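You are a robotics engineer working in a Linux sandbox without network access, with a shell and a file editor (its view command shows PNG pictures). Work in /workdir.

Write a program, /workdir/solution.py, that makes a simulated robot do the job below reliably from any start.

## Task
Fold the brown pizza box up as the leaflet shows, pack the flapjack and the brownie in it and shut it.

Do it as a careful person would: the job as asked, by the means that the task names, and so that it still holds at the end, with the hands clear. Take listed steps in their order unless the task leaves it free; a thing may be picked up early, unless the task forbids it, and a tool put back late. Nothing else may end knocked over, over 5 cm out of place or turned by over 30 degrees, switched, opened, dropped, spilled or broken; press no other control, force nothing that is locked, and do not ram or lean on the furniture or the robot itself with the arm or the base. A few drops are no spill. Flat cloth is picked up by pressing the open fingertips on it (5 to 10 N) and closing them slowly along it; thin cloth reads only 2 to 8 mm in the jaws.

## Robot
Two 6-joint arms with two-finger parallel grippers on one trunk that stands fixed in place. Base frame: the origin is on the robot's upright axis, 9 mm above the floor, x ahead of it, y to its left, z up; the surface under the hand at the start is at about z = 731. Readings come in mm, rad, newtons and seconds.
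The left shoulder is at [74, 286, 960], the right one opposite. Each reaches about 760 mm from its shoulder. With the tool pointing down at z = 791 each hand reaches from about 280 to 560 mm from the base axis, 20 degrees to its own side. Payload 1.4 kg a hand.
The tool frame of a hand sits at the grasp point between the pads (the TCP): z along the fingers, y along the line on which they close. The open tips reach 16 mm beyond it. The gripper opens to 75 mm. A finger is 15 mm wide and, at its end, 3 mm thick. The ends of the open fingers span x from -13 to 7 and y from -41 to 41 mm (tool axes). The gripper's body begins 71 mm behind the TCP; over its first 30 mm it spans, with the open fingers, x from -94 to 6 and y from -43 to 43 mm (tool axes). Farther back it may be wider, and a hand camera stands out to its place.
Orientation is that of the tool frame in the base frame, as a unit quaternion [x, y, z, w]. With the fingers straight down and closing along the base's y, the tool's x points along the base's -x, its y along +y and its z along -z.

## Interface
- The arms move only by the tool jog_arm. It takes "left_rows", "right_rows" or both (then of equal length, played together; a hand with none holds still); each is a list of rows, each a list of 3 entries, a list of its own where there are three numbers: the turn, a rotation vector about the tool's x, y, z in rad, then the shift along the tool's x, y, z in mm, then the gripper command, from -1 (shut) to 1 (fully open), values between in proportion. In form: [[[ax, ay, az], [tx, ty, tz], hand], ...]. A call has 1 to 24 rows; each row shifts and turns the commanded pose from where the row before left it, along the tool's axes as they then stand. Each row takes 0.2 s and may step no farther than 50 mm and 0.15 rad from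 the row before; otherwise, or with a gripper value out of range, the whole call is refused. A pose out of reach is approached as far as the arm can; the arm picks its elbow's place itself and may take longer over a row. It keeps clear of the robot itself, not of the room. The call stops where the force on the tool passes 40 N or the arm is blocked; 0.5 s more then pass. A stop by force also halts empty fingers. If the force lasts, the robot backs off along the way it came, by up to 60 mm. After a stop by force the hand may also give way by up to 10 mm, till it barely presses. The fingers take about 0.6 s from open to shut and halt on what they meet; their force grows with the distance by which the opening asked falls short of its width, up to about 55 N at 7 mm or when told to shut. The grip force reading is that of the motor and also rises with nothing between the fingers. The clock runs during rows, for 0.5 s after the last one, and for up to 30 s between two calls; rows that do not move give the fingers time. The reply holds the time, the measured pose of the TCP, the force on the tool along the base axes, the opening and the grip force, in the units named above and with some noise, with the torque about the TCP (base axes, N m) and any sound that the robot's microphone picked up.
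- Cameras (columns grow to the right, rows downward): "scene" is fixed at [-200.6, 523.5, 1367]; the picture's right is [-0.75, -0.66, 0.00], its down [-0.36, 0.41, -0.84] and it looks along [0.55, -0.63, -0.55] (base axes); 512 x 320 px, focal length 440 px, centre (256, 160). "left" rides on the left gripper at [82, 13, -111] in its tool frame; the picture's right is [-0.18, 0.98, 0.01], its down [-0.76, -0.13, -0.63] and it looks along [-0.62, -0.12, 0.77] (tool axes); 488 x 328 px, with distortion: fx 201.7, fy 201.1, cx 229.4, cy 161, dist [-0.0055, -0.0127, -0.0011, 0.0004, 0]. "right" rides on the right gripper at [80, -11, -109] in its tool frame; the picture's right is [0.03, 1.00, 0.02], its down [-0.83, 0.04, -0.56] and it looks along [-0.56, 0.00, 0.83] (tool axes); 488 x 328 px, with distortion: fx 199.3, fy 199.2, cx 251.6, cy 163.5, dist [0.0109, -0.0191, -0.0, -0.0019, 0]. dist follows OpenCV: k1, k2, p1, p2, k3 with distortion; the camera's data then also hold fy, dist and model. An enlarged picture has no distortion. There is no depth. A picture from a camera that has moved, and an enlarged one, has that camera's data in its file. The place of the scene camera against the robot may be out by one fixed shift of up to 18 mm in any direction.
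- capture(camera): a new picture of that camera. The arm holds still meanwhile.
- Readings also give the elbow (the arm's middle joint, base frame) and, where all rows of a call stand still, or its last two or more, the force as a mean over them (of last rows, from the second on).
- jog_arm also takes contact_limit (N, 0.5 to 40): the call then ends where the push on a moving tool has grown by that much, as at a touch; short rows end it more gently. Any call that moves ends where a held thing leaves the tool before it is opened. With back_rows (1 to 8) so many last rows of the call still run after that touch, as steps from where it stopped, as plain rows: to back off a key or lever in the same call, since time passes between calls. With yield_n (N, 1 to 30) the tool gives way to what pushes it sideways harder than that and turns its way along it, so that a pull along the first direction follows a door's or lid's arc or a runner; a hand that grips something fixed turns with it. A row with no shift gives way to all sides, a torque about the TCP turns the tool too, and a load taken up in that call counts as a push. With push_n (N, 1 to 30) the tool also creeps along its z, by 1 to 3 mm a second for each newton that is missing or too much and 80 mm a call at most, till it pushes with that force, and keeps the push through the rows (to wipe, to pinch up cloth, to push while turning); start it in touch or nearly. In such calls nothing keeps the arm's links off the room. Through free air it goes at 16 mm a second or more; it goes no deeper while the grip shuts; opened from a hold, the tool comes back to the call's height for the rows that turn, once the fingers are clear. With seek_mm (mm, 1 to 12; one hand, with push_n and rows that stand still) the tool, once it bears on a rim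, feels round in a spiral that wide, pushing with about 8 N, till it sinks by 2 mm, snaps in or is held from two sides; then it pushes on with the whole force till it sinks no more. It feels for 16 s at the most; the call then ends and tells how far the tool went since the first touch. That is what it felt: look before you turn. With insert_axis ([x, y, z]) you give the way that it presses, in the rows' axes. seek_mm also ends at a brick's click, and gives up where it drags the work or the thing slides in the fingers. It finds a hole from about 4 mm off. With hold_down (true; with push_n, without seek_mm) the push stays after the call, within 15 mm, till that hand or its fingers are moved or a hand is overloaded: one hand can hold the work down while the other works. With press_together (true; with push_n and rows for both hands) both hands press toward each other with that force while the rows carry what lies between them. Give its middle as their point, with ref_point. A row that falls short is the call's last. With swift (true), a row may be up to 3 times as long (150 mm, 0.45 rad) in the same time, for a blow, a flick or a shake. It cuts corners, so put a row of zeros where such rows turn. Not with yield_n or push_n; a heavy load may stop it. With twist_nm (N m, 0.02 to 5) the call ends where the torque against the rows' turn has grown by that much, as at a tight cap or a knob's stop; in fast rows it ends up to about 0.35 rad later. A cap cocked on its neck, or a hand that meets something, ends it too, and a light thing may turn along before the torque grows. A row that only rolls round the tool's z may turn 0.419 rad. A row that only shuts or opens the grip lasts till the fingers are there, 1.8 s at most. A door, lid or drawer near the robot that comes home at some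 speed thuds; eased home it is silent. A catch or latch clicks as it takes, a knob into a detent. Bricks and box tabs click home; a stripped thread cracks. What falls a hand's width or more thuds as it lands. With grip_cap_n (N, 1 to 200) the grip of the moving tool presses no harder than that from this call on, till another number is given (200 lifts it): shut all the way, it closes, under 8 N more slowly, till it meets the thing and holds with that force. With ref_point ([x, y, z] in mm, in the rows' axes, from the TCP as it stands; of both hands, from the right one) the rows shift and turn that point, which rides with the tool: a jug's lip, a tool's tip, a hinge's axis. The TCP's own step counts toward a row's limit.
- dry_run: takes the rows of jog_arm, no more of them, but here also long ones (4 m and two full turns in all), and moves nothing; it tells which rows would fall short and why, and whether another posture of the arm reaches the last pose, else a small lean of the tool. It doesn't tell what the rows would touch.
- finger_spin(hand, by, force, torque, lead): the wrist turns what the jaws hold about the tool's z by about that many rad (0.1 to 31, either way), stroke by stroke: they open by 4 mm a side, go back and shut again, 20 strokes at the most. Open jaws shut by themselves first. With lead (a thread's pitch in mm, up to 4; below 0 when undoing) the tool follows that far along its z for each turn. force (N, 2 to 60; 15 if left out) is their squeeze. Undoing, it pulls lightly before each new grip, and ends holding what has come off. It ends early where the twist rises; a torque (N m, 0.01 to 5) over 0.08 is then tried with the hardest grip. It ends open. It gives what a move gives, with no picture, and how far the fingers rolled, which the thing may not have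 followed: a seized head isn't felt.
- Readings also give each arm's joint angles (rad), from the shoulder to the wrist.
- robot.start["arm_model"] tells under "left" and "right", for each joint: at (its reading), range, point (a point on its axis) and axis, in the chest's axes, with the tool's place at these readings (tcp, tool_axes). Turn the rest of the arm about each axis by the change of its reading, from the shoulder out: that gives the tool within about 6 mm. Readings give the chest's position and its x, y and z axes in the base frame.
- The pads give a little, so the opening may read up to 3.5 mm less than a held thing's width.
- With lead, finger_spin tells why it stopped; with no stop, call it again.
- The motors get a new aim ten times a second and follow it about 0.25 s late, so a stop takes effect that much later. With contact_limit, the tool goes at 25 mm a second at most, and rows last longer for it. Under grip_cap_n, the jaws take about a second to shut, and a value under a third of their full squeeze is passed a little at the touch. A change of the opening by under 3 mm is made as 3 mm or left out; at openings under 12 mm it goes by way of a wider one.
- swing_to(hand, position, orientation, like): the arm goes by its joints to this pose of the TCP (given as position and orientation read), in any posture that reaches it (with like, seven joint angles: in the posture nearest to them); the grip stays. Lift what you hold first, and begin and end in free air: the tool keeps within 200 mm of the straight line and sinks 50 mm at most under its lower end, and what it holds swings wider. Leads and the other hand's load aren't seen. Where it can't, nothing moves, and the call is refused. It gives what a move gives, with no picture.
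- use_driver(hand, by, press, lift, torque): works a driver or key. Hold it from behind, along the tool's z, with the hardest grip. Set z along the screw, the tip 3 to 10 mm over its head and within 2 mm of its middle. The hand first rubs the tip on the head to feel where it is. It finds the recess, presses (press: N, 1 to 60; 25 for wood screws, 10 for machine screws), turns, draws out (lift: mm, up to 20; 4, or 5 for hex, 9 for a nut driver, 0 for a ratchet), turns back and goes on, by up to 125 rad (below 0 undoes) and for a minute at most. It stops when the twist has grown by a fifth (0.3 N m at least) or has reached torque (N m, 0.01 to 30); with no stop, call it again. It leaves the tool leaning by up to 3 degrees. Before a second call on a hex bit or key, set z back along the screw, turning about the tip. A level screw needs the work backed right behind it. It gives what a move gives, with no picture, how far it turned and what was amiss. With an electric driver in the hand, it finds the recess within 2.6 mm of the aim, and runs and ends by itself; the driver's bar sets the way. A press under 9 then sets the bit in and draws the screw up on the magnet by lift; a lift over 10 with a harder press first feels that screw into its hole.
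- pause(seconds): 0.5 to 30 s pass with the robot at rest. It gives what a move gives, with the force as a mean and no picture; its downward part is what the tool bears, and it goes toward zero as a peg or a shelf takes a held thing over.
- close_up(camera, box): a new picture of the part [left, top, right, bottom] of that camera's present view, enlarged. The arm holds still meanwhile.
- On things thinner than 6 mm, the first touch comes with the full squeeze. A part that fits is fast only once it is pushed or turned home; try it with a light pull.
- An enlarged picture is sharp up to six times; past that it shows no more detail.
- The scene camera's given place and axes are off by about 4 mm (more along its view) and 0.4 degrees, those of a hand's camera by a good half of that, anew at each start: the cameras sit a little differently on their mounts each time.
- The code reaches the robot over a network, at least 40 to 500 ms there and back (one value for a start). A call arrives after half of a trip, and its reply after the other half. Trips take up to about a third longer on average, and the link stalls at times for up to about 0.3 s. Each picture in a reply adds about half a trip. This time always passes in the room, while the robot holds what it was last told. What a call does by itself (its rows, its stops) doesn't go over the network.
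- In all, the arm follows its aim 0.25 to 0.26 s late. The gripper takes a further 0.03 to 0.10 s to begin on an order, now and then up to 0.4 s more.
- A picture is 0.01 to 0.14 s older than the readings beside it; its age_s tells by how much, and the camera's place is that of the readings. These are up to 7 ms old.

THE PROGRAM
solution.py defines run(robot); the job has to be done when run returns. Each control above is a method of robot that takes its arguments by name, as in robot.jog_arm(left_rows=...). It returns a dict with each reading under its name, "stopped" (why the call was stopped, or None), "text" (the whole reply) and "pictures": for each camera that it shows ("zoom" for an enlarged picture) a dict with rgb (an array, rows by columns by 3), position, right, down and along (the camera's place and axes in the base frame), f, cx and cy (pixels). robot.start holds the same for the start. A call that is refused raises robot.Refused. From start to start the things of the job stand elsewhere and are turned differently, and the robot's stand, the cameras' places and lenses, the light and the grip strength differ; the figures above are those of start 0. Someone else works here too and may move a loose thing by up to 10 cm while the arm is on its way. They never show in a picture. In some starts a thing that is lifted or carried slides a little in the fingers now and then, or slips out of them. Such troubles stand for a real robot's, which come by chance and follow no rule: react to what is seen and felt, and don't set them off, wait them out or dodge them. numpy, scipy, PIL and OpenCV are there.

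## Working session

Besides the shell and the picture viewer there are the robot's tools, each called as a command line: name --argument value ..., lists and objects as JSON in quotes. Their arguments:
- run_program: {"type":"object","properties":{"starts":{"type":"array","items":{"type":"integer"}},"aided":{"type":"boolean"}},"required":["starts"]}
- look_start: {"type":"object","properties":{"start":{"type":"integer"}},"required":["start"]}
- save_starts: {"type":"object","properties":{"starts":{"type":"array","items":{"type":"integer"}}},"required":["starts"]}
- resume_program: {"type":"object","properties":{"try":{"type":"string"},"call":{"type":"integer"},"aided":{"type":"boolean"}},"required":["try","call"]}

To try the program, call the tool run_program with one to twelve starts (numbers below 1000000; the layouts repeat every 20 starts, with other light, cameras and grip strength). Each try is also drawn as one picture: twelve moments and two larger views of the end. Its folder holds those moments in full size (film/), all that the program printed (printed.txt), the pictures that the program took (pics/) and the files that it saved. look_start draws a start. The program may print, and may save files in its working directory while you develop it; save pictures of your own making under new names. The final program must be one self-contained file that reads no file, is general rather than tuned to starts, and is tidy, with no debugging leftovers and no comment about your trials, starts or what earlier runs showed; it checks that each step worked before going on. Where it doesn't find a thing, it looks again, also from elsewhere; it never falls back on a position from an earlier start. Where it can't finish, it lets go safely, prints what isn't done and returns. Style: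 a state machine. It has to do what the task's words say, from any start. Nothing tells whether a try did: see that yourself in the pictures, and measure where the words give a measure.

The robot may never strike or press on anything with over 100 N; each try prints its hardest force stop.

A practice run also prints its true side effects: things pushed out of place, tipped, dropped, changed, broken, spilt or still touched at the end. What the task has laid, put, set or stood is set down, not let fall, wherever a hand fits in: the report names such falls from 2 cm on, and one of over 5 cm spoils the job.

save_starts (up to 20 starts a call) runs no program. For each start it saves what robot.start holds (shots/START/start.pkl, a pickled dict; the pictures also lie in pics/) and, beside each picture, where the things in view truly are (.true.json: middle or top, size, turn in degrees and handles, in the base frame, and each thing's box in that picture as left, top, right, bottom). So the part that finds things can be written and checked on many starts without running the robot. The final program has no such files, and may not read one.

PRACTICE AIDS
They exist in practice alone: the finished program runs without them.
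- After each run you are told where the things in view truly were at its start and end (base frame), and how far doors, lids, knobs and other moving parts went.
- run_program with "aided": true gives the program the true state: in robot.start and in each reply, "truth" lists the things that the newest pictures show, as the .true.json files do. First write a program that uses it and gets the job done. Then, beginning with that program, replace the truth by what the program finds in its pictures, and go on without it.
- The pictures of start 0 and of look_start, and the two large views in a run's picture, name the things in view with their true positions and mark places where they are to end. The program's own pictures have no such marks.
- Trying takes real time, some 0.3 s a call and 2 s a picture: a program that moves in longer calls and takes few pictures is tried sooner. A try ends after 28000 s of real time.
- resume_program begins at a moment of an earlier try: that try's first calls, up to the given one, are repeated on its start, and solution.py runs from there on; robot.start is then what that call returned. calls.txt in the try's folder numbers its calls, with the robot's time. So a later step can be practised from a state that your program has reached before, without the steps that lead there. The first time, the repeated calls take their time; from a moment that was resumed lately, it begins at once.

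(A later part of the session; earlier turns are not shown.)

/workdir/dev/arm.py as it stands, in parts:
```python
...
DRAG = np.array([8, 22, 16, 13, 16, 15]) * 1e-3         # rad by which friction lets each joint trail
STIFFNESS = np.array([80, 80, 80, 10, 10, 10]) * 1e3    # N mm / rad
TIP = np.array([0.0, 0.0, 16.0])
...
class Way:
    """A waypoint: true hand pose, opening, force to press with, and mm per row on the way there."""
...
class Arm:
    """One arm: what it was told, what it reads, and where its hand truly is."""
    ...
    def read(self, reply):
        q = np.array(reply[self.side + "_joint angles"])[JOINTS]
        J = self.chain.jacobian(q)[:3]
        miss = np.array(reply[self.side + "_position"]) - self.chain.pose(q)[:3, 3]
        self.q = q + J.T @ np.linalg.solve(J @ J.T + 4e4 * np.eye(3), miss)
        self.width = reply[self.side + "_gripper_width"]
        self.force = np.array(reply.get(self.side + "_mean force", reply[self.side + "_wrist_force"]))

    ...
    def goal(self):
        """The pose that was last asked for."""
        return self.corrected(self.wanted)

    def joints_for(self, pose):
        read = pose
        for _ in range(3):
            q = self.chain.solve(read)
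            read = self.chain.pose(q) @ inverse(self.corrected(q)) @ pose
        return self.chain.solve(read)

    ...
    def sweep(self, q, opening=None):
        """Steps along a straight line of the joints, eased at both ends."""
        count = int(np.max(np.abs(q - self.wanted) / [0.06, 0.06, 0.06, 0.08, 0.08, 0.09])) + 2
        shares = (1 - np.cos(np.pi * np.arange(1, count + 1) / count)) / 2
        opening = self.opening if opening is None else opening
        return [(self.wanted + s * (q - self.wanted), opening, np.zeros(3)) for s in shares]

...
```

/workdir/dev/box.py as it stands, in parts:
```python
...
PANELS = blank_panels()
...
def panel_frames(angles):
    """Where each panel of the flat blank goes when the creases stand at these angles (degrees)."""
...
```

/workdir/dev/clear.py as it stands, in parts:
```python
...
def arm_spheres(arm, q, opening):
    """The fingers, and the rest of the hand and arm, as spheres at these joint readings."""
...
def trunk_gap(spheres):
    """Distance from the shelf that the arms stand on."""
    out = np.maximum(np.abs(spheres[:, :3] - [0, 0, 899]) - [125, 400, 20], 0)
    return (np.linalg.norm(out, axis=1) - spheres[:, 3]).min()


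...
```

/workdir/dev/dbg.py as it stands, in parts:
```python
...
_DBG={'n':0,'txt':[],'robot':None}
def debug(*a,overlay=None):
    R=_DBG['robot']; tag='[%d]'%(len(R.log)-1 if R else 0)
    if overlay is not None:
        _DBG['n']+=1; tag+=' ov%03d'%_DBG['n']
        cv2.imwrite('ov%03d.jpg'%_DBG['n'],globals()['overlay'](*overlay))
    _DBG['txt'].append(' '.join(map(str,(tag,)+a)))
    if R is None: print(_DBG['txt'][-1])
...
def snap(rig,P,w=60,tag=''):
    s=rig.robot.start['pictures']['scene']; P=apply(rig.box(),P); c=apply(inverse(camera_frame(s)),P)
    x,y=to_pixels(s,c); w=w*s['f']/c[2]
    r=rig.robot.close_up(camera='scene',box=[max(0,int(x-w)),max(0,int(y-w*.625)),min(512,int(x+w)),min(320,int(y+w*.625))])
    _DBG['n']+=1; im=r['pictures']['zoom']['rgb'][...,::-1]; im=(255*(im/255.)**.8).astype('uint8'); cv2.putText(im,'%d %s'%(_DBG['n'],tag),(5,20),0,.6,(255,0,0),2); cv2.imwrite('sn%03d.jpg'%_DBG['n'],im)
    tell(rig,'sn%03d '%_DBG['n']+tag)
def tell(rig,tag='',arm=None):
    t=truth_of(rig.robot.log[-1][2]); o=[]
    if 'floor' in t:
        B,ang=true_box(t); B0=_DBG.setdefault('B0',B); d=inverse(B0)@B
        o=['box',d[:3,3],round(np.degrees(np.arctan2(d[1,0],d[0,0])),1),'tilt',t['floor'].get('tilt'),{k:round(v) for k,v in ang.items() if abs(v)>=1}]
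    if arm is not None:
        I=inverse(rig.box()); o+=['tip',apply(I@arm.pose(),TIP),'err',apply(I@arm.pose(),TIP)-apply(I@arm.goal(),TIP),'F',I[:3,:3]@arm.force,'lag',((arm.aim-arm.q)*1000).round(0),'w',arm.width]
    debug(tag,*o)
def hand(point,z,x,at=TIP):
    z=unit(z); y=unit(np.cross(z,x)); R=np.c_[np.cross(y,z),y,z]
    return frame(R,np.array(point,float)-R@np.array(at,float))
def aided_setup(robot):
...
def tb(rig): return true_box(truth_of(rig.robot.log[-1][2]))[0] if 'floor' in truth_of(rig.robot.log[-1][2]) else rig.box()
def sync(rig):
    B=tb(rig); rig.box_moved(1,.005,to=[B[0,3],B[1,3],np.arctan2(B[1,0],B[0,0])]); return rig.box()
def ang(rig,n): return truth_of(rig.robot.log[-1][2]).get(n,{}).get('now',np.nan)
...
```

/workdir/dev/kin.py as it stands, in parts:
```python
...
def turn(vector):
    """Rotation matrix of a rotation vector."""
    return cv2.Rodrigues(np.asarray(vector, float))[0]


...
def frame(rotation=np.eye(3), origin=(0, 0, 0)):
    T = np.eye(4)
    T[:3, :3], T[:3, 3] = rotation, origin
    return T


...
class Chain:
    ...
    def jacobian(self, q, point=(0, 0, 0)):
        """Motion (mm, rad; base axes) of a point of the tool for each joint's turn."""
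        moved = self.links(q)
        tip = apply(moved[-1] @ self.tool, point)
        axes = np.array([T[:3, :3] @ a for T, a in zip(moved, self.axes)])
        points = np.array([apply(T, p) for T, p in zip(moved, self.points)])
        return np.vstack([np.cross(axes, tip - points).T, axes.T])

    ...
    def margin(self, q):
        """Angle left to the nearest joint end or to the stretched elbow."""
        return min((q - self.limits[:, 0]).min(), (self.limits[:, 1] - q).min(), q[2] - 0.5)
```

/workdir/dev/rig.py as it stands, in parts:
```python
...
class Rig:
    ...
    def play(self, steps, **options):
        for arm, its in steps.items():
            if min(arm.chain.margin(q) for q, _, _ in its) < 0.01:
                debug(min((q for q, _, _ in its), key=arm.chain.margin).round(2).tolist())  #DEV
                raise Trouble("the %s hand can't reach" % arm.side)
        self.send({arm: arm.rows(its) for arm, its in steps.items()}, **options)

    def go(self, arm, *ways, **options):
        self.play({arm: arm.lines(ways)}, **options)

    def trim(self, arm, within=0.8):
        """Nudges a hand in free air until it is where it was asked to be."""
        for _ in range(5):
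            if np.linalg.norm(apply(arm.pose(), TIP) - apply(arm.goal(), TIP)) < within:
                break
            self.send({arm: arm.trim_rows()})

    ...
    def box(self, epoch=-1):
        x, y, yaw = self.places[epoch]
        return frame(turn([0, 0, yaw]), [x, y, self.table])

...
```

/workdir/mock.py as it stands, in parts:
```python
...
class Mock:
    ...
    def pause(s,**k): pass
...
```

```bash
cd /workdir/dev && cat see.py truth.py viz.py dbg.py e2.py e3.py; cd ..; cat build.py mock.py show.py
```

```text
from box import *  #DEV
from scipy import ndimage

PIECE = 18.0


def box_lines():
    """Short pieces of all lines of the card: (panel, kind, end, end, outward direction)."""
    lines = []
    for name, (parent, point, way, outline) in PANELS.items():
        corners = np.array(outline, float)
        spin = np.sign(cv2.contourArea(corners.astype(np.float32), True))
        hinges = [(n, np.array(p[1]), np.array(p[2])) for n, p in PANELS.items() if name in (n, p[0]) and p[0]]
        for a, b in zip(corners, np.roll(corners, -1, 0)):
            out = unit([b[1] - a[1], a[0] - b[0]]) * spin
            on = [n for n, p, d in hinges if abs((a - p) @ d) < 0.1 and abs((b - p) @ d) < 0.1]
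            if on == [name]:
                lines.append((name, "crease", a, b, out))
            elif not on:
                lines.append((name, "edge", a, b, out))
    for s in (1, -1):
        lines.append(("floor", "slot", np.array([29.0 * s, 84.8]), np.array([66.0 * s, 84.8]), np.array([0, 1.0])))
    pieces = []
    for name, kind, a, b, out in lines:
        count = int(np.linalg.norm(b - a) / PIECE + 0.45)
        stops = np.linspace(a, b, count + 1)
        pieces += [(name, kind, p, q, out) for p, q in zip(stops[:-1], stops[1:])]
    return pieces


LINES = box_lines()


def hidden(points, eye, frames):
    """Which points of the box have a panel between them and the eye."""
    covered = np.zeros(len(points), bool)
    for name, T in frames.items():
        back = inverse(T)
        local, origin = apply(back, points), apply(back, eye)
        face = CARD if origin[2] > CARD / 2 else 0.0
        behind = (local[:, 2] - face) * np.sign(origin[2] - face) < -0.3
        outline = np.array(PANELS[name][3], np.float32)
        for i in np.flatnonzero(behind & ~covered):
            hit = origin + (local[i] - origin) * (face - origin[2]) / (local[i, 2] - origin[2])
            covered[i] = cv2.pointPolygonTest(outline, (float(hit[0]), float(hit[1])), True) > 0.2
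    return covered


def visible_lines(angles, eye):
    """The pieces that an eye (in the box's axes) should see: panel, dark line or not, and ends on the blank."""
    frames = panel_frames(angles)
    eyes = {name: apply(inverse(T), eye) for name, T in frames.items()}
    found, middles = [], []
    for name, kind, a, b, out in LINES:
        view = unit(eyes[name] - [*(a + b) / 2, CARD / 2])
        height, dark = (CARD if view[2] > 0 else 0.0), True
        if kind == "crease":
            bent = angles.get(name, 0.0)
            if bent > 25:
                height, dark = CARD / 2, False
        elif kind == "edge":
            u, v = (a + b) / 2
            cut = 86 < abs(u) < 91 and FLOOR_V < abs(v) < 141 and abs(out[0]) > 0.9
            flat = abs(angles.get("side+" if u > 0 else "side-", 0)) + abs(angles.get("front" if v > 0 else "back", 0)) < 8
            if cut and flat:
                if "ear" not in name:
                    continue
                a, b = a + 1.4 * out, b + 1.4 * out
            elif view[:2] @ out > 0.25:
                height = CARD / 2
            else:
                dark = False
        found.append((name, dark, np.array([[*a, height], [*b, height]])))
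        middle = apply(frames[name], [*(a + b) / 2, height])
        middles.append(middle + unit(eye - middle) * (5.0 if kind == "crease" else 0.5))
    covered = hidden(np.array(middles), eye, frames)
    return [piece for piece, gone in zip(found, covered) if not gone]


def prepare(picture):
    """Adds a logarithmic colour picture and a mask of what is neither gripper nor border."""
    rgb = picture["rgb"].astype(np.float32)
    smooth = cv2.GaussianBlur(rgb, (0, 0), 1.0)
    level = np.percentile(smooth[..., 0], 75)
    warmth = (smooth[..., 0] - smooth[..., 2]) / (smooth[..., 0] + 12)
    grey = (smooth[..., 0] < 0.16 * level) | ((smooth[..., 0] < 0.5 * level) & (warmth < 0.2))
    grey = cv2.morphologyEx(grey.astype(np.uint8), cv2.MORPH_OPEN, np.ones((5, 5)))
    picture["free"] = 1.0 - cv2.dilate(grey, np.ones((9, 9))).astype(np.float32)
    picture["log"] = np.log(rgb + 12)
    return picture


def line_responses(picture, ends, dark, widths, reach):
    """For each piece, how much the picture looks like its line at each sideways offset (half pixels)."""
    along = ends[:, 1] - ends[:, 0]
    normal = unit(along[:, ::-1] * [1, -1])
    pad = 16
    offsets = np.arange(-2 * reach - pad, 2 * reach + pad + 1) / 2
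    shares = np.linspace(0.08, 0.92, 12)
    grid = (ends[:, None, None, 0] + shares[None, :, None, None] * along[:, None, None]
            + offsets[None, None, :, None] * normal[:, None, None]).astype(np.float32)
    flat = grid.reshape(-1, len(offsets), 2)
    strips = cv2.remap(picture["log"], flat, None, cv2.INTER_LINEAR, borderMode=cv2.BORDER_REPLICATE)
    profiles = strips.reshape(len(ends), len(shares), -1, 3).mean(1)
    free = cv2.remap(picture["free"], flat, None, cv2.INTER_NEAREST).reshape(len(ends), len(shares), -1).mean(1) > 0.9
    responses = np.zeros(free.shape)
    for i, profile in enumerate(profiles):
        sigma = np.clip(0.9 * widths[i], 1.8, 7.0)
        ridge = ndimage.gaussian_filter1d(profile.mean(1) - profile.mean(), sigma, order=2) * sigma ** 2 * 2.5
        if dark[i]:
            strength = np.maximum(ridge, 0)
        else:
            slope = ndimage.gaussian_filter1d(profile, 2.0, axis=0, order=1) * 5.0
            grey = slope.mean(1)
            strength = np.sqrt(grey ** 2 + 4 * ((slope - grey[:, None]) ** 2).sum(1))
        peaks = (strength >= np.roll(strength, 1)) & (strength > np.roll(strength, -1)) & free[i]
        near = ndimage.maximum_filter1d(strength * free[i], 17)
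        responses[i] = peaks * strength ** 2 / (strength ** 2 + 0.05 ** 2) * strength / (near + 1e-6)
    return responses[:, pad:-pad], free[:, pad:-pad], normal


def fit_lines(picture, pieces, place, prior, start=None, spread=None, rounds=3):
    """Fits parameters so that the pieces, put before the camera by place(parameters), lie on the picture's lines.

    The parameters are 0 with covariance prior beforehand. Gives them with their covariance and each piece's match.
    """
    rng = np.random.default_rng(0)
    count = len(prior)
    x = np.zeros(count) if start is None else start.copy()
    weight = np.linalg.inv(prior)
    spread = prior if spread is None else spread
    steps = 0.02 * np.sqrt(np.diag(prior))
    match, seen = np.zeros(len(pieces)), np.zeros(len(pieces), bool)
    size = picture["rgb"].shape[1::-1]
    for _ in range(rounds):
        points = place(x)
        ends = to_pixels(picture, points)
        middle = ends.mean(1)
        use = ((points[..., 2].min(1) > 40) & (np.linalg.norm(ends[:, 1] - ends[:, 0], axis=1) > 3)
               & (middle > -10).all(1) & (middle < np.add(size, 10)).all(1))
        if use.sum() < 6:
            return x, prior, match * 0, seen
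        ends, middle = ends[use], middle[use]
        shifts = np.stack([(to_pixels(picture, place(x + d)[use]).mean(1) - middle) / d.sum()
                           for d in np.diag(steps)], -1)
        normal = unit((ends[:, 1] - ends[:, 0])[:, ::-1] * [1, -1])
        A = np.einsum("ni,nij->nj", normal, shifts)
        scatter = np.sqrt(np.einsum("ni,ij,nj->n", A, spread, A))
        reach = int(np.clip(3 * np.percentile(scatter, 90), 8, 90))
        scale = picture["f"] / points[use].mean(1)[:, 2]
        dark = np.array([piece[1] for piece in pieces])[use]
        peaks, free, _ = line_responses(picture, ends, dark, CARD * scale, reach)
        rows = np.arange(len(A))
        noise = np.hypot(0.5, 0.6 * scale)
        shift, cover = np.zeros(count), spread
        while True:
            blur = max(np.median(np.sqrt(np.einsum("ni,ij,nj->n", A, cover, A))) / 4, np.median(noise))
            lags = np.arange(-int(5 * blur), int(5 * blur) + 1) / 2
            ridge = np.exp(ndimage.grey_dilation(np.log(peaks + 1e-3), structure=[-0.5 * (lags / blur) ** 2]))
            ridge = np.where(free, ridge, np.maximum(ridge, 0.15))
            tries = rng.multivariate_normal(shift, cover, 3000)
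            columns = np.clip(np.rint(2 * (tries @ A.T + reach)).astype(int), 0, 4 * reach)
            score = ridge[rows, columns].sum(1) - 0.25 * np.einsum("ki,ij,kj->k", tries + x, weight, tries + x)
            best = tries[np.argsort(score)[-60:]]
            shift, cover = best[-15:].mean(0), 0.6 * np.cov(best.T).reshape(count, count) + 0.15 * cover
            if blur <= np.median(noise):
                break
        offsets = np.arange(-2 * reach, 2 * reach + 1) / 2
        for slack in (3.0, 2.5, 2.0, 1.5, 1.5):
            likely = peaks * np.exp(-0.5 * ((offsets - (A @ shift)[:, None]) / (slack * noise[:, None])) ** 2)
            strength = likely.max(1)
            W = A.T * strength / (2 * noise ** 2)
            covariance = np.linalg.inv(W @ A + weight)
            shift = covariance @ (W @ offsets[likely.argmax(1)] - weight @ x)
        x = x + shift
        spread = 0.12 * spread + 6 * covariance
        match[:], seen[:] = 0, False
        match[use] = strength
        seen[use] = free[rows, np.clip(np.rint(2 * (A @ shift + reach)).astype(int), 0, 4 * reach)]
    return x, covariance, match, seen
from box import *  #DEV
from scipy.optimize import least_squares
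TN={'brown pizza box':'floor','front wall':'front','wall top':'top','inner wall':'inner','back wall':'back','lid':'lid','lid flap':'flap'}
for a,b in (('left','+'),('right','-')):
    TN.update({a+' side':'side'+b,a+' front ear':'front ear'+b,a+' back ear':'back ear'+b,a+' lid wing':'wing'+b})
def truth_of(r):
    t=r.get('truth')
    if t is None: return {}
    t=t['things'] if isinstance(t,dict) else t
    return {TN.get(x['name'].replace('brown pizza box ',''),x['name']):x for x in t}
def true_box(t):
    b=t['floor']; ang={n:x['now'] for n,x in t.items() if 'now' in x}
    F=panel_frames(ang)
    piv={'wing+':(WING_U,-226.3),'wing-':(-WING_U,-226.3)}
    ok=[n for n in ang if PANELS[n][0]=='floor' or (PANELS[n][0] in ang and (PANELS[PANELS[n][0]][0] in ang or PANELS[PANELS[n][0]][0]=='floor'))]
    A=np.array([[0,0,1.5]]+[apply(F[n],[*piv.get(n,PANELS[n][1]),1.5]) for n in ok]);B=np.array([b['centre']]+[t[n]['pivot'] for n in ok])
    y0=np.radians(b['yaw']-180)
    f=lambda x:np.r_[(apply(frame(turn([0,0,x[3]]),x[:3]),A)-B).ravel(),(x[3]-y0)*50]
    x=least_squares(f,[*b['centre'],y0]).x
    return frame(turn([0,0,x[3]]),x[:3]),ang
from see import *
def overlay(pic,pts,match=None,k=2,col=None):
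    im=cv2.resize(pic['rgb'][...,::-1],None,fx=k,fy=k,interpolation=cv2.INTER_CUBIC)
    e=(to_pixels(pic,pts)+.5)*k-.5
    for i,(a,b) in enumerate(e):
        if pts[i,:,2].min()<30 or abs(e[i]).max()>4000: continue
        m=1 if match is None else min(1,match[i]*2)
        a,b=a+(b-a)*.3,a+(b-a)*.7
        cv2.line(im,tuple((a*16).astype(int)),tuple((b*16).astype(int)),col or ((255,60,0) if m>.5 else (0,0,255)),1,cv2.LINE_AA,4)
    return im
def sheet(ims,n,name='my/t.png',w=None):
    h0,w0=ims[0].shape[:2]; w=w or w0; ims=[cv2.resize(i,(w,h0*w//w0),interpolation=cv2.INTER_AREA) for i in ims]
    ims=ims+[ims[0]*0]*(-len(ims)%n)
    cv2.imwrite(name,np.vstack([np.hstack(ims[i:i+n]) for i in range(0,len(ims),n)]))
from truth import *  #DEV
from viz import *  #DEV
from rig import *  #DEV
import pickle, os
np.set_printoptions(precision=1, suppress=True, linewidth=200)
_DBG={'n':0,'txt':[],'robot':None}
def debug(*a,overlay=None):
    R=_DBG['robot']; tag='[%d]'%(len(R.log)-1 if R else 0)
    if overlay is not None:
        _DBG['n']+=1; tag+=' ov%03d'%_DBG['n']
        cv2.imwrite('ov%03d.jpg'%_DBG['n'],globals()['overlay'](*overlay))
    _DBG['txt'].append(' '.join(map(str,(tag,)+a)))
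    if R is None: print(_DBG['txt'][-1])
class Log:
    def __init__(s,robot): s.r=robot; s.start=robot.start; s.Refused=robot.Refused; s.log=[('start',{},robot.start)]
    def __getattr__(s,n):
        if n.startswith('__'): raise AttributeError(n)
        def f(**k):
            r=getattr(s.r,n)(**k); s.log.append((n,k,{**r,'pictures':{c:dict(p) for c,p in r.get('pictures',{}).items()}})); return r
        return f
def run(robot):
    robot=_DBG['robot']=Log(robot)
    try: main(robot)
    finally:
        pickle.dump(robot.log,open('log.pkl','wb')); open('debug.txt','w').write('\n'.join(_DBG['txt'])+'\n')
def snap(rig,P,w=60,tag=''):
    s=rig.robot.start['pictures']['scene']; P=apply(rig.box(),P); c=apply(inverse(camera_frame(s)),P)
    x,y=to_pixels(s,c); w=w*s['f']/c[2]
    r=rig.robot.close_up(camera='scene',box=[max(0,int(x-w)),max(0,int(y-w*.625)),min(512,int(x+w)),min(320,int(y+w*.625))])
    _DBG['n']+=1; im=r['pictures']['zoom']['rgb'][...,::-1]; im=(255*(im/255.)**.8).astype('uint8'); cv2.putText(im,'%d %s'%(_DBG['n'],tag),(5,20),0,.6,(255,0,0),2); cv2.imwrite('sn%03d.jpg'%_DBG['n'],im)
    tell(rig,'sn%03d '%_DBG['n']+tag)
def tell(rig,tag='',arm=None):
    t=truth_of(rig.robot.log[-1][2]); o=[]
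    if 'floor' in t:
        B,ang=true_box(t); B0=_DBG.setdefault('B0',B); d=inverse(B0)@B
        o=['box',d[:3,3],round(np.degrees(np.arctan2(d[1,0],d[0,0])),1),'tilt',t['floor'].get('tilt'),{k:round(v) for k,v in ang.items() if abs(v)>=1}]
    if arm is not None:
        I=inverse(rig.box()); o+=['tip',apply(I@arm.pose(),TIP),'err',apply(I@arm.pose(),TIP)-apply(I@arm.goal(),TIP),'F',I[:3,:3]@arm.force,'lag',((arm.aim-arm.q)*1000).round(0),'w',arm.width]
    debug(tag,*o)
def hand(point,z,x,at=TIP):
    z=unit(z); y=unit(np.cross(z,x)); R=np.c_[np.cross(y,z),y,z]
    return frame(R,np.array(point,float)-R@np.array(at,float))
def aided_setup(robot):
    rig=Rig(robot); B,_=true_box(truth_of(robot.start)); _DBG['B0']=B; rig.table=B[2,3]
    rig.box_moved(3,.01,to=[B[0,3],B[1,3],np.arctan2(B[1,0],B[0,0])])
    L,R=rig.arms; park=np.array([-.1,.1,1.6,1.3,1.57,0])
    def view(arm,p,z,x):
        rig.play({arm:arm.sweep(arm.joints_for(rig.box()@hand(p,z,x)))},rest=2)
    rig.play({L:L.sweep(park)})
    for arm,V in ((R,[((0,-40,150),(0,0,-1),(-1,-.8,0)),((0,0,170),(0,0,-1),(-1,-.3,0)),((20,30,80),(-.1,-.2,-1),(-.2,-1,0)),((20,-150,90),(0,.2,-1),(-.3,1,0)),((90,-40,70),(.2,0,-1),(-1,0,0)),((-60,0,70),(.3,-.2,-1),(0,-1,0))]),
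                  (L,[((0,100,120),(.1,-.3,-1),(-.8,1,0)),((0,60,150),(.1,-.4,-1),(-.4,1,0)),((20,80,80),(0,-.4,-1),(-1,.2,0)),((-50,60,80),(.2,-.2,-1),(1,1,0)),((0,40,50),(.15,-.4,-1),(-.3,1,0))])):
        pics=[]
        for i,v in enumerate(V):
            view(arm,*v)
            if i<2: pics.append(rig.zoom(arm,APEXES,22))
            if i==1: rig.find_fingertips(arm,pics)
            if i: rig.look(arm)
        if arm is R: rig.play({R:R.sweep(park)})
    return rig
def tb(rig): return true_box(truth_of(rig.robot.log[-1][2]))[0] if 'floor' in truth_of(rig.robot.log[-1][2]) else rig.box()
def sync(rig):
    B=tb(rig); rig.box_moved(1,.005,to=[B[0,3],B[1,3],np.arctan2(B[1,0],B[0,0])]); return rig.box()
def ang(rig,n): return truth_of(rig.robot.log[-1][2]).get(n,{}).get('now',np.nan)
def lowest(Rm,opening,s=None):
    C=np.array([[x,k*(opening/2+t),16] for x in(-5,5) for t in (0.3,2.3) for k in ((-1,1) if s is None else (s,))])
    return C,(C@Rm.T)
def main(robot):
    s=robot.start; rng=np.random.default_rng(1)
    b=things(s)['brown pizza box']; c=np.array(b['centre'])
    arms={h:A0(robot,h) for h in ('left','right')}
    ch={h:Chain(s['arm_model'][h],np.array(s['chest position'])) for h in arms}
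    data=[]
    def goq(h,q):
        a=arms[h];C=ch[h];q0=C.solve(frame(a.R,a.p)); n=int(np.abs(q-q0).max()/.05)+2
        rows=[]
        for i in range(1,n+1):
            T=C.pose(q0+(q-q0)*(1-np.cos(np.pi*i/n))/2); rows+=rows_between(a.p,a.R,T[:3,3],T[:3,:3],1,48); a.p,a.R=T[:3,3],T[:3,:3]
        rows+=[[[0,0,0],[0,0,0],1]]*2
        for i in range(0,len(rows),24):
            r=robot.jog_arm(**{h+'_rows':rows[i:i+24]})
            if r['stopped'] or 'reach' in r['text']: print(r['stopped'],[l for l in r['text'].split('\n') if 'reach' in l]); raise SystemError
        return r
    goq('left',np.array([-.2,.1,1.6,1.3,1.57,0]))
    for h in ('right','left'):
        C=ch[h];k=0
        while k<22:
            tgt=c+[rng.uniform(-60,60),rng.uniform(-160 if h=='right' else -30,80),0]
            R=Rot.from_rotvec([rng.uniform(-.8,.8),rng.uniform(-.8,.8),0]).as_matrix()@Rz(rng.uniform(-180,180))@DOWN
            d=R@unit([-.2,0,1])
            if d[2]>-.6: continue
            cam=tgt-d*rng.uniform(190,330); p=cam-R@[80,0,-110]
            T=frame(R,p);q=C.solve(T)
            if C.margin(q)<.12 or min(p[2],apply(T,[-94,0,-70])[2]-20)<c[2]+70 or max(p[0],apply(T,[-94,0,-70])[0],cam[0])>470 or min(cam[0],apply(T,[-94,0,-70])[0],apply(T,[-44,0,-170])[0])<215: continue
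            assert np.abs(C.pose(q)-T).max()<.5
            r=goq(h,q); r2=robot.capture(camera=h); data.append((h,q,r,r2)); k+=1
        goq(h,np.array([-.5,.1,1.6,1.3,1.57,0]))
    pickle.dump(data,open('cal.pkl','wb'))
def main(robot):
    rig=aided_setup(robot); L,R=rig.arms; B=rig.box()
    H=lambda z:B@hand((-50,90,z),(.1,-.9,-1),(-1,0,0))
    rig.go(L,Way(H(40),0),Way(H(6),step=6),Way(H(5),push=(0,0,-22)))
    for lean,side,F in [(10,0,5),(0,0,5),(20,0,5),(-8,0,5),(15,20,5),(5,20,5),(15,-15,5),(25,-15,5),(5,-15,5),(15,0,9),(28,0,5)]:
      for stroke in (0,1):
        B=sync(rig)
        Rm=turn([0,np.radians(lean),0])@turn([np.radians(side),0,0])@hand((0,0,0),(0,0,-1),(0,-1,0))[:3,:3]; s=np.sign(Rm[0,1]); op=60
        sg=1
        if lean<4: continue
        C,W=lowest(Rm,op,s); off=np.array([W[:,0].min(),W[:,1].mean(),W[:,2].min()])
        E=lambda u,h:B@frame(Rm,np.array([u,10,h])-off)
        P=lambda:((inverse(tb(rig))@R.pose())[:3,3]+off)[[0,2]]
        q=R.joints_for(E(135,0))
        if R.chain.margin(q+R.press_angles(q,np.array([-F,0,0])))<.04: debug('skip',lean,side); break
        rig.play({R:R.sweep(R.joints_for(E(142,30)),op)}); rig.go(R,Way(E(139,6),step=8))
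        rig.go(R,Way(E(138,0),step=3),Way(E(138,0),push=(0,0,-3)),Way(E(134.5,0),push=(0,0,-2.5),step=2),Way(E(134.5,0),push=(-F,0,-2.5),step=4))
        o=[P(),ang(rig,'side+')]
        for i in range(12):
            p=P(); rig.go(R,Way(E(p[0],p[1]+2),push=(-F,0,1+.5*i),step=8),rest=0); o+=['%.1f/%.1f'%(ang(rig,'side+'),P()[1])]
            if P()[0]<p[0]-10 or (stroke==0 and ang(rig,'side+')>1.4): break
        rig.go(R,Way(E(142,P()[1]+(10 if P()[0]<125 else 1)),step=10)); debug(lean,side,F,*o,'rest',ang(rig,'side+'))
        if stroke==1: rig.go(R,Way(E(145,35)),Way(E(124,35)),Way(E(126,3),step=8),Way(E(126,3),push=(0,0,-7)),Way(E(126,3)),Way(E(126,30)))
import sys,re
parts=['kin','box','clear','see','arm','rig','truth','viz','dbg']+sys.argv[1:]
out=[]
for p in parts:
    out+=[l for l in open(f'dev/{p}.py') if not re.match(r'from (%s) import'%'|'.join(parts),l)]+['\n\n']
open('solution.py','w').write(''.join(out))
import py_compile; py_compile.compile('solution.py',doraise=True)
import sys,pickle,json,runpy,traceback,numpy as np
G=runpy.run_path('solution.py'); g=G['main'].__globals__
class Mock:
    class Refused(Exception): pass
    def __init__(s,i):
        s.start=pickle.load(open(f'shots/{i}/start.pkl','rb')); t={}
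        for c in ('scene','right','left'): t.update({x['name']:x for x in json.load(open(f'shots/{i}/pics/000_{c}.true.json'))['things']})
        s.start['truth']=list(t.values()); s.log=[('start',{},s.start)]
    def pause(s,**k): pass
N=[0]
def send(self,rows,rest=1,**o):
    N[0]+=max(map(len,rows.values()))+rest
    S=[g['arm_spheres'](a,a.wanted,a.opening) for a in self.arms]; d=(g['sphere_gap'](*S),min(map(g['trunk_gap'],S)))
    if min(d)<15: print('close: hands %.0f trunk %.0f'%d,[f.line[:60] for f in traceback.extract_stack() if f.name=='main'])
    for a in self.arms: a.q=a.wanted.copy(); a.width=a.opening
R=g['Rig']; R.send=send; R.look=lambda *a,**k:1; R.zoom=lambda *a,**k:0; R.find_fingertips=lambda *a:True; R.trim=lambda *a,**k:0
g['snap']=g['tell']=lambda *a,**k:0
for i in sys.argv[1:]:
    N[0]=0
    try: g['main'](Mock(int(i))); print(i,'ok',N[0]*.2,'s')
    except g['Trouble'] as e: print(i,e,[f.line[:150] for f in traceback.extract_tb(e.__traceback__)[1:3]])
import sys,glob,cv2,os,numpy as np
# usage: show.py [run-dir-glob|-] pattern|numbers cols width
sys.path.insert(0,'dev')
from viz import sheet
d=sorted(glob.glob('runs/*' if sys.argv[1]=='-' else 'runs/*'+sys.argv[1]))[-1]
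a=sys.argv[2]
fs=sorted(glob.glob(d+'/'+a+'*.jpg')) if a in('sn','ov') else [glob.glob(d+'/??%03d.jpg'%int(n))[0] for n in a.split(',')]
sheet([cv2.imread(f) for f in fs],int(sys.argv[3]),w=int(sys.argv[4]))
```

View /workdir/start0/pics/000_scene.png

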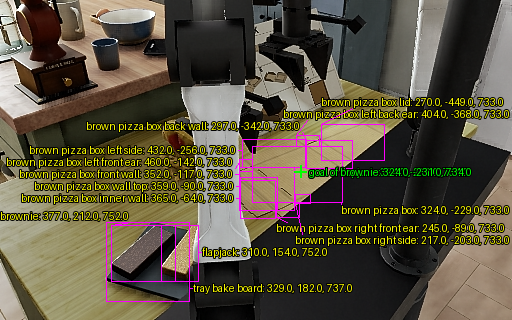

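View /workdir/start0/pics/000_right.png

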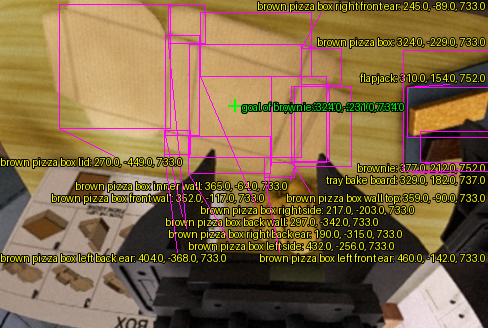

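```bash
cd /workdir && cat >> dev/dbg.py <<'EOF'
UP=np.array([0,0,1.])
def edge(name,r,theta,lean,opening,along=0,tilt=0,cam=1,dz=0,angles={}):
    """hand pose (box axes): outer finger's inner tip edge at radius r, angle theta of panel name"""
    parent,p,d,_=PANELS[name]; out=np.array([*d,0.]); side=np.cross(UP,out); t,l=np.radians([theta,lean])
    P=np.array([*p,1.5])+along*side+r*(np.cos(t)*out+np.sin(t)*UP)+dz*UP
    z=-(np.cos(l)*UP+np.sin(l)*out); y=cam*(np.cos(l)*out-np.sin(l)*UP)
    Rm=np.c_[np.cross(y,z),y,z]@turn([0,np.radians(tilt)*cam,0])
    at=np.array([0,cam*opening/2,16.])
    if tilt: at[0]=5*np.sign(tilt*cam)*-1
    return panel_frames(angles)[parent]@frame(Rm,P-Rm@at)
def force(name,theta,Fr,Fp,B):
    out=np.array([*PANELS[name][2],0.]); t=np.radians(theta)
    return B[:3,:3]@(-Fr*(np.cos(t)*out+np.sin(t)*UP)+Fp*(np.cos(t)*UP-np.sin(t)*out))
def fly(rig,arm,T,op=None): rig.play({arm:arm.sweep(arm.joints_for(T),op)})
def load(arm):
    """force that the joint lags imply at the tip, less friction"""
    J=arm.chain.jacobian(arm.q,TIP)[:3]; w=1/(DRAG*STIFFNESS)
    return np.linalg.lstsq(J.T*w[:,None],(arm.aim-arm.q-arm.lead)*STIFFNESS*w,rcond=None)[0]
PARK=np.array([-.1,.1,1.6,1.3,1.57,0])
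EOF
cat > dev/e4.py <<'EOF'
def main(robot):
    rig=aided_setup(robot); L,R=rig.arms; B=rig.box()
    rig.play({L:L.sweep(PARK)})
    H=lambda B,z,v=-20:B@hand((0,v,z),(0,0,-1),(0,1,0))
    fly(rig,R,H(B,40)); rig.go(R,Way(H(B,4),step=6),Way(H(B,3),push=(0,0,-6))); tell(rig,'pressed',R)
    G=frame(turn([0,0,0]),[350,-140,rig.table])
    rig.go(R,Way(H(G,3),push=(0,0,-6),step=6)); tell(rig,'dragged',R); debug(tb(rig)[:3,3],load(R))
    rig.go(R,Way(H(G,30))); B=sync(rig)
    rig.go(R,Way(H(B,30,-30)),Way(H(B,4,-30),step=6),Way(H(B,3,-30),push=(0,0,-18))); tell(rig,'hold',R)
    n='front ear+'; op=50; Lr=59.2
    for n in ('front ear+','front ear-'):
      cam=max((1,-1),key=lambda c:L.chain.margin(L.joints_for(B@edge(n,Lr,0,15,op,cam=c))))
      al=5 if n[-1]=='+' else -5
      E=lambda r,t,lean=15,dz=0:B@edge(n,r,t,lean,op,along=al,cam=cam,dz=dz)
      fly(rig,L,E(Lr+8,0,dz=40),op); rig.go(L,Way(E(Lr+6,0,dz=5),step=8)); rig.trim(L)
      rig.go(L,Way(E(Lr+4,0,dz=-1.5),step=3),Way(E(Lr+4,0,dz=-1.5),push=(0,0,-3)),Way(E(Lr,0,dz=-1.5),push=(0,0,-2.5),step=2),Way(E(Lr,0,dz=-1.5),push=force(n,0,5,-2.5,B),step=4))
      tell(rig,'bite',L)
      top=40 if n[-1]=='+' else 25
      rig.go(L,*[Way(E(Lr,t,dz=-1.5),push=force(n,t,5-3*t/40,1.5,B)) for t in range(5,top+1,5)]); snap(rig,(0,120,20),150,'arc'); tell(rig,'',L); debug(load(L))
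      rig.go(L,Way(E(Lr+15,top),step=5)); tell(rig,'released'); robot.pause(seconds=5); tell(rig,'5s')
      if n[-1]=='+':
        for t1 in (60,90,120,140):
          a=ang(rig,n)
          if a<8: break
          ln=lambda t:max(60-t,5)
          rig.go(L,Way(E(Lr+12,max(a-15,3),ln(a)),op),Way(E(Lr-10,max(a-15,3),ln(a)),step=5),*[Way(E(Lr-10,t,ln(t))) for t in np.arange(a,t1+1,5)]); tell(rig,'to %d'%t1,L); debug(load(L))
          rig.go(L,*[Way(E(Lr-10,t,ln(t))) for t in np.arange(t1,t1-46,-5)]); tell(rig,'released')
        robot.pause(seconds=10); snap(rig,(0,120,20),150,'10s')
      rig.go(L,Way(frame(origin=(0,0,70))@L.goal()))
    snap(rig,(0,120,20),150,'end')
EOF
python3 build.py e4 && python3 mock.py 6 9 4 5
```

```text
[0] [ 341.6 -195.3  737.5] [-0. -0. -6.]
[0] [0.64, 1.43, 0.24, 1.33, 1.34, 0.6]
6 the left hand can't reach ['fly(rig,L,E(Lr+8,0,dz=40),op); rig.go(L,Way(E(Lr+6,0,dz=5),step=8)); rig.trim(L)', 'def fly(rig,arm,T,op=None): rig.play({arm:arm.sweep(arm.joints_for(T),op)})']
[0] [ 367.4 -164.9  740.5] [-0.  0. -6.]
[0] [0.57, 1.43, 0.24, 1.36, 1.32, 0.46]
9 the left hand can't reach ['fly(rig,L,E(Lr+8,0,dz=40),op); rig.go(L,Way(E(Lr+6,0,dz=5),step=8)); rig.trim(L)', 'def fly(rig,arm,T,op=None): rig.play({arm:arm.sweep(arm.joints_for(T),op)})']
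[0] [ 326.3 -105.   745.5] [-0.  0. -6.]
[0] [ 0.3 -2.5 -0.1]
close: hands 41 trunk -15 ['fly(rig,L,E(Lr+8,0,dz=40),op); rig.go(L,Way(E(Lr+6,0,dz=5),s']
close: hands 42 trunk -17 ['fly(rig,L,E(Lr+8,0,dz=40),op); rig.go(L,Way(E(Lr+6,0,dz=5),s']
close: hands 37 trunk -17 ['rig.go(L,Way(E(Lr+4,0,dz=-1.5),step=3),Way(E(Lr+4,0,dz=-1.5)']
close: hands 28 trunk -17 ['rig.go(L,*[Way(E(Lr,t,dz=-1.5),push=force(n,t,5-3*t/40,1.5,B']
[0] [ 0.5 -3.4  0. ]
close: hands 42 trunk -17 ["rig.go(L,Way(E(Lr+15,top),step=5)); tell(rig,'released'); ro"]
4 ok 79.0 s
[0] [ 393.9 -174.2  746.5] [-0.  0. -6.]
[0] [0.57, 1.29, 0.51, 1.17, 1.37, 0.78]
5 the left hand can't reach ["rig.go(L,*[Way(E(Lr,t,dz=-1.5),push=force(n,t,5-3*t/40,1.5,B)) for t in range(5,top+1,5)]); snap(rig,(0,120,20),150,'arc'); tell(rig,'',L); debug(load", 'self.play({arm: arm.lines(ways)}, **options)']
```

```bash
cd /workdir && cat > dev/a7.py <<'EOF'
import pickle,json,sys; sys.path.insert(0,'dev')
from dbg import *
from clear import *
s=pickle.load(open('shots/6/start.pkl','rb')); A=Arm('right',s); C=A.chain
print(C.points,C.limits.T.round(2).tolist(),C.wrist)
P0=C.points[0]
for side in (0,30,55):
  for xs,nm in (((0,1,0),'cam+y'),((0,-1,0),'cam-y'),((-1,0,0),'cam in')):
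    o=[]
    for r in range(100,701,50):
        ok=[]
        for l in range(-80,81,4):
            Rm=turn([0,np.radians(l),0])@turn([np.radians(side),0,0])@hand((0,0,0),(0,0,-1),xs)[:3,:3]
            T=frame(Rm,np.array([P0[0]+r,P0[1],745])-Rm@TIP); q=A.joints_for(T)
            if C.margin(q)>.05 and trunk_gap(arm_spheres(A,q,40)[:-9])>20: ok.append(l)
        o.append('%d:%s'%(r,'%d..%d'%(min(ok),max(ok)) if ok else '-'))
    print(side,nm,*o)
for i in range(20):
    t={}
    for c in ('scene','right','left'): t.update({x['name']:x for x in json.load(open(f'shots/{i}/pics/000_{c}.true.json'))['things']})
    print(i,*['%s(%d,%d,%d)'%(k[:7],*v['centre'][:2],(v.get('yaw',0)+90)%180-90) for k,v in sorted(t.items()) if 'box ' not in k and 'goal' not in k and k not in('brownie','flapjack')])
EOF
python3 dev/a7.py
```

```text
[[  60.  -299.9  919. ]
 [  80.  -299.9  959.9]
 [  80.  -299.9 1223.9]
 [  20.  -299.9 1468.9]
 [ -19.5 -299.9 1542.9]
 [  20.  -264.6 1542.8]] [[-2.58, -1.54, 0.03, -1.54, 0.03, -2.06], [3.02, 2.06, 3.05, 1.54, 3.11, 2.06]] [ -44.     0.  -166.2]
0 cam+y 100:8..76 150:-80..68 200:-20..56 250:-32..48 300:-48..40 350:-52..32 400:-60..24 450:-64..16 500:-68..4 550:-76..-8 600:-80..-20 650:-80..-32 700:-80..-44
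0 cam-y 100:-80..76 150:-80..68 200:-20..56 250:-32..48 300:-48..40 350:-52..32 400:-60..24 450:-64..16 500:-68..4 550:-76..-8 600:-80..-20 650:-80..-32 700:-80..-44
0 cam in 100:32..80 150:16..68 200:-28..56 250:-40..44 300:-52..36 350:-60..28 400:-64..16 450:-68..4 500:-72..-4 550:-80..-16 600:-80..-28 650:-80..-40 700:-80..-52
30 cam+y 100:-80..80 150:-80..68 200:-80..60 250:-72..48 300:-68..40 350:-68..32 400:-72..20 450:-76..12 500:-80..0 550:-80..-16 600:-80..-28 650:-80..-44 700:-
30 cam-y 100:-72..76 150:-80..64 200:-20..56 250:-36..44 300:-52..36 350:-56..28 400:-60..20 450:-68..12 500:-72..4 550:-76..-8 600:-80..-20 650:-80..-32 700:-80..-44
30 cam in 100:36..80 150:-24..68 200:-80..56 250:-64..44 300:-64..32 350:-68..24 400:-72..16 450:-76..4 500:-80..-8 550:-80..-20 600:-80..-32 650:-80..-48 700:-80..-64
55 cam+y 100:-80..80 150:-80..72 200:-80..60 250:-80..48 300:-80..36 350:-80..24 400:-80..12 450:-80..0 500:-80..-20 550:-80..-44 600:-80..-68 650:- 700:-
55 cam-y 100:-80..76 150:-80..64 200:-80..52 250:32..40 300:24..32 350:20..20 400:12..12 450:-80..4 500:-80..-4 550:-80..-20 600:-80..-32 650:-80..-48 700:-
55 cam in 100:-28..80 150:-52..68 200:-60..52 250:-72..40 300:-80..28 350:-80..16 400:-80..4 450:-80..-8 500:-80..-24 550:-80..-40 600:-80..-52 650:-80..-76 700:-
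0 brown p(324,-229,-14) tray ba(329,182,-68)
1 brown p(350,-151,23) tray ba(363,171,85)
2 brown p(313,-177,5) yellow (597,-61,0)
3 brown p(306,-192,-11) tray ba(341,110,85)
4 brown p(326,-105,8) tray ba(317,191,-80)
5 brown p(394,-174,11)
6 brown p(342,-195,-3) tray ba(360,117,-82)
7 brown p(353,-199,-26)
8 brown p(353,-189,-26)
9 brown p(367,-165,-7)
10 brown p(321,-159,-7) tray ba(325,150,73)
11 brown p(322,-188,1) tray ba(352,195,86)
12 brown p(305,-173,16) tray ba(274,238,-54) yellow (599,-9,0)
13 brown p(447,-147,-2)
14 brown p(366,-238,-12)
15 brown p(356,-138,-25) tray ba(344,225,89)
16 brown p(284,-178,-13) tray ba(368,113,85) yellow (621,-125,0)
17 brown p(380,-137,-18) tray ba(358,192,74)
18 brown p(278,-179,-17) yellow (598,-107,0)
19 brown p(298,-139,-39) tray ba(337,176,-85)
```

```bash
cd /workdir && python3 - <<'EOF'
s=open('dev/dbg.py').read()
s=s.replace("def sync(rig):\n    B=tb(rig);","def sync(rig,G=None):\n    B=tb(rig) if _DBG['robot'] else (rig.box() if G is None else G);")
open('dev/dbg.py','w').write(s)
s=open('dev/e4.py').read()
s=s.replace("[350,-140,","[345,-115,").replace("B=sync(rig)","B=sync(rig,G)")
open('dev/e4.py','w').write(s)
s=open('mock.py').read()
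s=s.replace("g['snap']=g['tell']=","g['load']=g['snap']=g['tell']=").replace("for i in sys.argv","D=g['debug']; g['debug']=lambda *a,**k:D(*a) if isinstance(a[0],list) or str(a[0]).startswith('!') else 0\ng['ang']=lambda *a:40\nfor i in sys.argv")
open('mock.py','w').write(s)
EOF
python3 build.py e4 && python3 mock.py 6 9
```

```text
[0] [0.62, 1.42, 0.24, 1.43, 1.49, 0.62]
6 the left hand can't reach ["rig.go(L,Way(E(Lr+12,max(a-15,3),ln(a)),op),Way(E(Lr-10,max(a-15,3),ln(a)),step=5),*[Way(E(Lr-10,t,ln(t))) for t in np.arange(a,t1+1,5)]); tell(rig,'t", 'self.play({arm: arm.lines(ways)}, **options)']
[0] [0.62, 1.42, 0.24, 1.44, 1.49, 0.62]
9 the left hand can't reach ["rig.go(L,Way(E(Lr+12,max(a-15,3),ln(a)),op),Way(E(Lr-10,max(a-15,3),ln(a)),step=5),*[Way(E(Lr-10,t,ln(t))) for t in np.arange(a,t1+1,5)]); tell(rig,'t", 'self.play({arm: arm.lines(ways)}, **options)']
```

```bash
cd /workdir && cat > dev/e4.py <<'EOF'
def main(robot):
    rig=aided_setup(robot); L,R=rig.arms; B=rig.box()
    rig.play({L:L.sweep(PARK)})
    H=lambda B,z,v=-20,u=0:B@hand((u,v,z),(0,0,-1),(0,1,0))
    fly(rig,R,H(B,40)); rig.go(R,Way(H(B,4),step=6),Way(H(B,3),push=(0,0,-6))); tell(rig,'pressed',R)
    G=frame(turn([0,0,0]),[330,-115,rig.table])
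    rig.go(R,Way(H(G,3),push=(0,0,-6),step=6)); tell(rig,'dragged',R); debug(tb(rig)[:3,3],load(R))
    rig.go(R,Way(H(G,30))); B=sync(rig,G)
    H=lambda z:B@hand((-20,-75,z),(.1,.6,-1),(0,1,0))
    rig.go(R,Way(H(30)),Way(H(5),step=6),Way(H(4),push=(0,0,-18))); tell(rig,'hold',R)
    op=50
    for n,Lr,Lp,al,tops in (('front ear-',59.2,49,-5,(60,90,125)),('front',100.5,40,0,()),('side+',48,40,50,(60,90,110,130))):
      B=sync(rig,G)
      ln=lambda t:max(50-t*.7,-25) if n!='side+' else 15-t*.35
      def sc(ct):
          return min(.1,*[L.chain.margin(L.joints_for(B@edge(n,r,t,l,op,al,ct[1],ct[0]))) for r,t,l in [(Lr+12,0,12),(Lr+12,40,12)]+[(Lr+12,20,ln(30)),(Lp,130,ln(130))]*bool(tops)])-abs(ct[1])*1e-4
      cam,tilt=max(((c,t) for c in (1,-1) for t in range(-50,51,10)),key=sc); debug('!',n,cam,tilt,sc((cam,tilt)))
      E=lambda r,t,lean=12,dz=0:B@edge(n,r,t,lean,op,al,tilt,cam,dz)
      fly(rig,L,E(Lr+8,0,dz=70),op); rig.go(L,Way(E(Lr+6,0,dz=5),step=8)); rig.trim(L)
      rig.go(L,Way(E(Lr+4,0,dz=-1.5),step=3),Way(E(Lr+4,0,dz=-1.5),push=(0,0,-3)),Way(E(Lr,0,dz=-1.5),push=(0,0,-2.5),step=2),Way(E(Lr,0,dz=-1.5),push=force(n,0,6,-2.5,B),step=4))
      tell(rig,'bite '+n,L); top=40; Fp=4 if n=='side+' else 1.5
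      rig.go(L,*[Way(E(Lr,t,dz=-1.5),push=force(n,t,6-4*t/40,Fp,B)) for t in range(8,top+1,8)]); snap(rig,(0,80,20),170,'arc'); tell(rig,'',L); debug(load(L))
      rig.go(L,Way(E(Lr+12,top),step=5)); tell(rig,'released'); robot.pause(seconds=5); tell(rig,'5s')
      for t1 in tops:
          a=ang(rig,n)
          if a<8: break
          a0=max(a-15,3)
          rig.go(L,Way(E(Lr+12,a0,ln(a)),op),Way(E(Lp,a0,ln(a)),step=5),*[Way(E(Lp,t,ln(t)),push=force(n,t,0,Fp,B)) for t in np.arange(a,t1+1,5)]); tell(rig,'to %d'%t1,L); debug(load(L))
          rig.go(L,*[Way(E(Lp,t,ln(t))) for t in np.arange(t1,t1-46,-5)]); tell(rig,'released')
      robot.pause(seconds=10); snap(rig,(0,80,20),170,'10s')
      rig.go(L,Way(frame(origin=(0,0,70))@L.goal()))
EOF
python3 build.py e4 && python3 mock.py 9
```

```text
[0] ! front ear- -1 -10 0.099
close: hands 163 trunk -8 ['fly(rig,L,E(Lr+8,0,dz=70),op); rig.go(L,Way(E(Lr+6,0,dz=5),s']
close: hands 159 trunk -2 ['fly(rig,L,E(Lr+8,0,dz=70),op); rig.go(L,Way(E(Lr+6,0,dz=5),s']
close: hands 153 trunk -3 ['rig.go(L,Way(E(Lr+4,0,dz=-1.5),step=3),Way(E(Lr+4,0,dz=-1.5)']
close: hands 148 trunk -3 ['rig.go(L,*[Way(E(Lr,t,dz=-1.5),push=force(n,t,6-4*t/40,Fp,B)']
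close: hands 154 trunk -8 ["rig.go(L,Way(E(Lr+12,top),step=5)); tell(rig,'released'); ro"]
close: hands 123 trunk -5 ['rig.go(L,Way(E(Lr+12,a0,ln(a)),op),Way(E(Lp,a0,ln(a)),step=5']
close: hands 177 trunk -4 ['rig.go(L,*[Way(E(Lp,t,ln(t))) for t in np.arange(t1,t1-46,-5']
close: hands 69 trunk -4 ['rig.go(L,Way(E(Lr+12,a0,ln(a)),op),Way(E(Lp,a0,ln(a)),step=5']
close: hands 146 trunk -4 ['rig.go(L,*[Way(E(Lp,t,ln(t))) for t in np.arange(t1,t1-46,-5']
close: hands 11 trunk 1 ['rig.go(L,Way(E(Lr+12,a0,ln(a)),op),Way(E(Lp,a0,ln(a)),step=5']
close: hands 87 trunk -4 ['rig.go(L,*[Way(E(Lp,t,ln(t))) for t in np.arange(t1,t1-46,-5']
close: hands 92 trunk -3 ['rig.go(L,Way(frame(origin=(0,0,70))@L.goal()))']
[0] ! front 1 0 0.1
[0] ! side+ 1 -30 0.097
9 ok 143.0 s
```

```bash
cd /workdir && sed -i 's/\[125, 400, 20\]/[140, 480, 20]/' dev/clear.py && cat >> dev/dbg.py <<'EOF'
def ease(arm,T,op=50):
    q=arm.joints_for(T); return min(.1,arm.chain.margin(q),trunk_gap(arm_spheres(arm,q,op))/200)
EOF
sed -i 's/L.chain.margin(L.joints_for(B@edge(n,r,t,l,op,al,ct\[1\],ct\[0\])))/ease(L,B@edge(n,r,t,l,op,al,ct[1],ct[0]))/' dev/e4.py; python3 build.py e4 && python3 mock.py 9
```

```text
[0] ! front ear- 1 -30 -0.033
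close: hands 163 trunk -17 ['fly(rig,L,E(Lr+8,0,dz=70),op); rig.go(L,Way(E(Lr+6,0,dz=5),s']
close: hands 157 trunk 5 ['fly(rig,L,E(Lr+8,0,dz=70),op); rig.go(L,Way(E(Lr+6,0,dz=5),s']
close: hands 150 trunk 2 ['rig.go(L,Way(E(Lr+4,0,dz=-1.5),step=3),Way(E(Lr+4,0,dz=-1.5)']
close: hands 145 trunk -6 ['rig.go(L,*[Way(E(Lr,t,dz=-1.5),push=force(n,t,6-4*t/40,Fp,B)']
close: hands 154 trunk -6 ["rig.go(L,Way(E(Lr+12,top),step=5)); tell(rig,'released'); ro"]
close: hands 117 trunk -6 ['rig.go(L,Way(E(Lr+12,a0,ln(a)),op),Way(E(Lp,a0,ln(a)),step=5']
close: hands 178 trunk -0 ['rig.go(L,*[Way(E(Lp,t,ln(t))) for t in np.arange(t1,t1-46,-5']
close: hands 49 trunk -6 ['rig.go(L,Way(E(Lr+12,a0,ln(a)),op),Way(E(Lp,a0,ln(a)),step=5']
close: hands 146 trunk -6 ['rig.go(L,*[Way(E(Lp,t,ln(t))) for t in np.arange(t1,t1-46,-5']
close: hands 19 trunk 1 ['rig.go(L,Way(E(Lr+12,a0,ln(a)),op),Way(E(Lp,a0,ln(a)),step=5']
close: hands 71 trunk -6 ['rig.go(L,*[Way(E(Lp,t,ln(t))) for t in np.arange(t1,t1-46,-5']
close: hands 91 trunk -5 ['rig.go(L,Way(frame(origin=(0,0,70))@L.goal()))']
[0] ! front 1 0 0.1
[0] ! side+ 1 -30 0.097
9 ok 135.0 s
```

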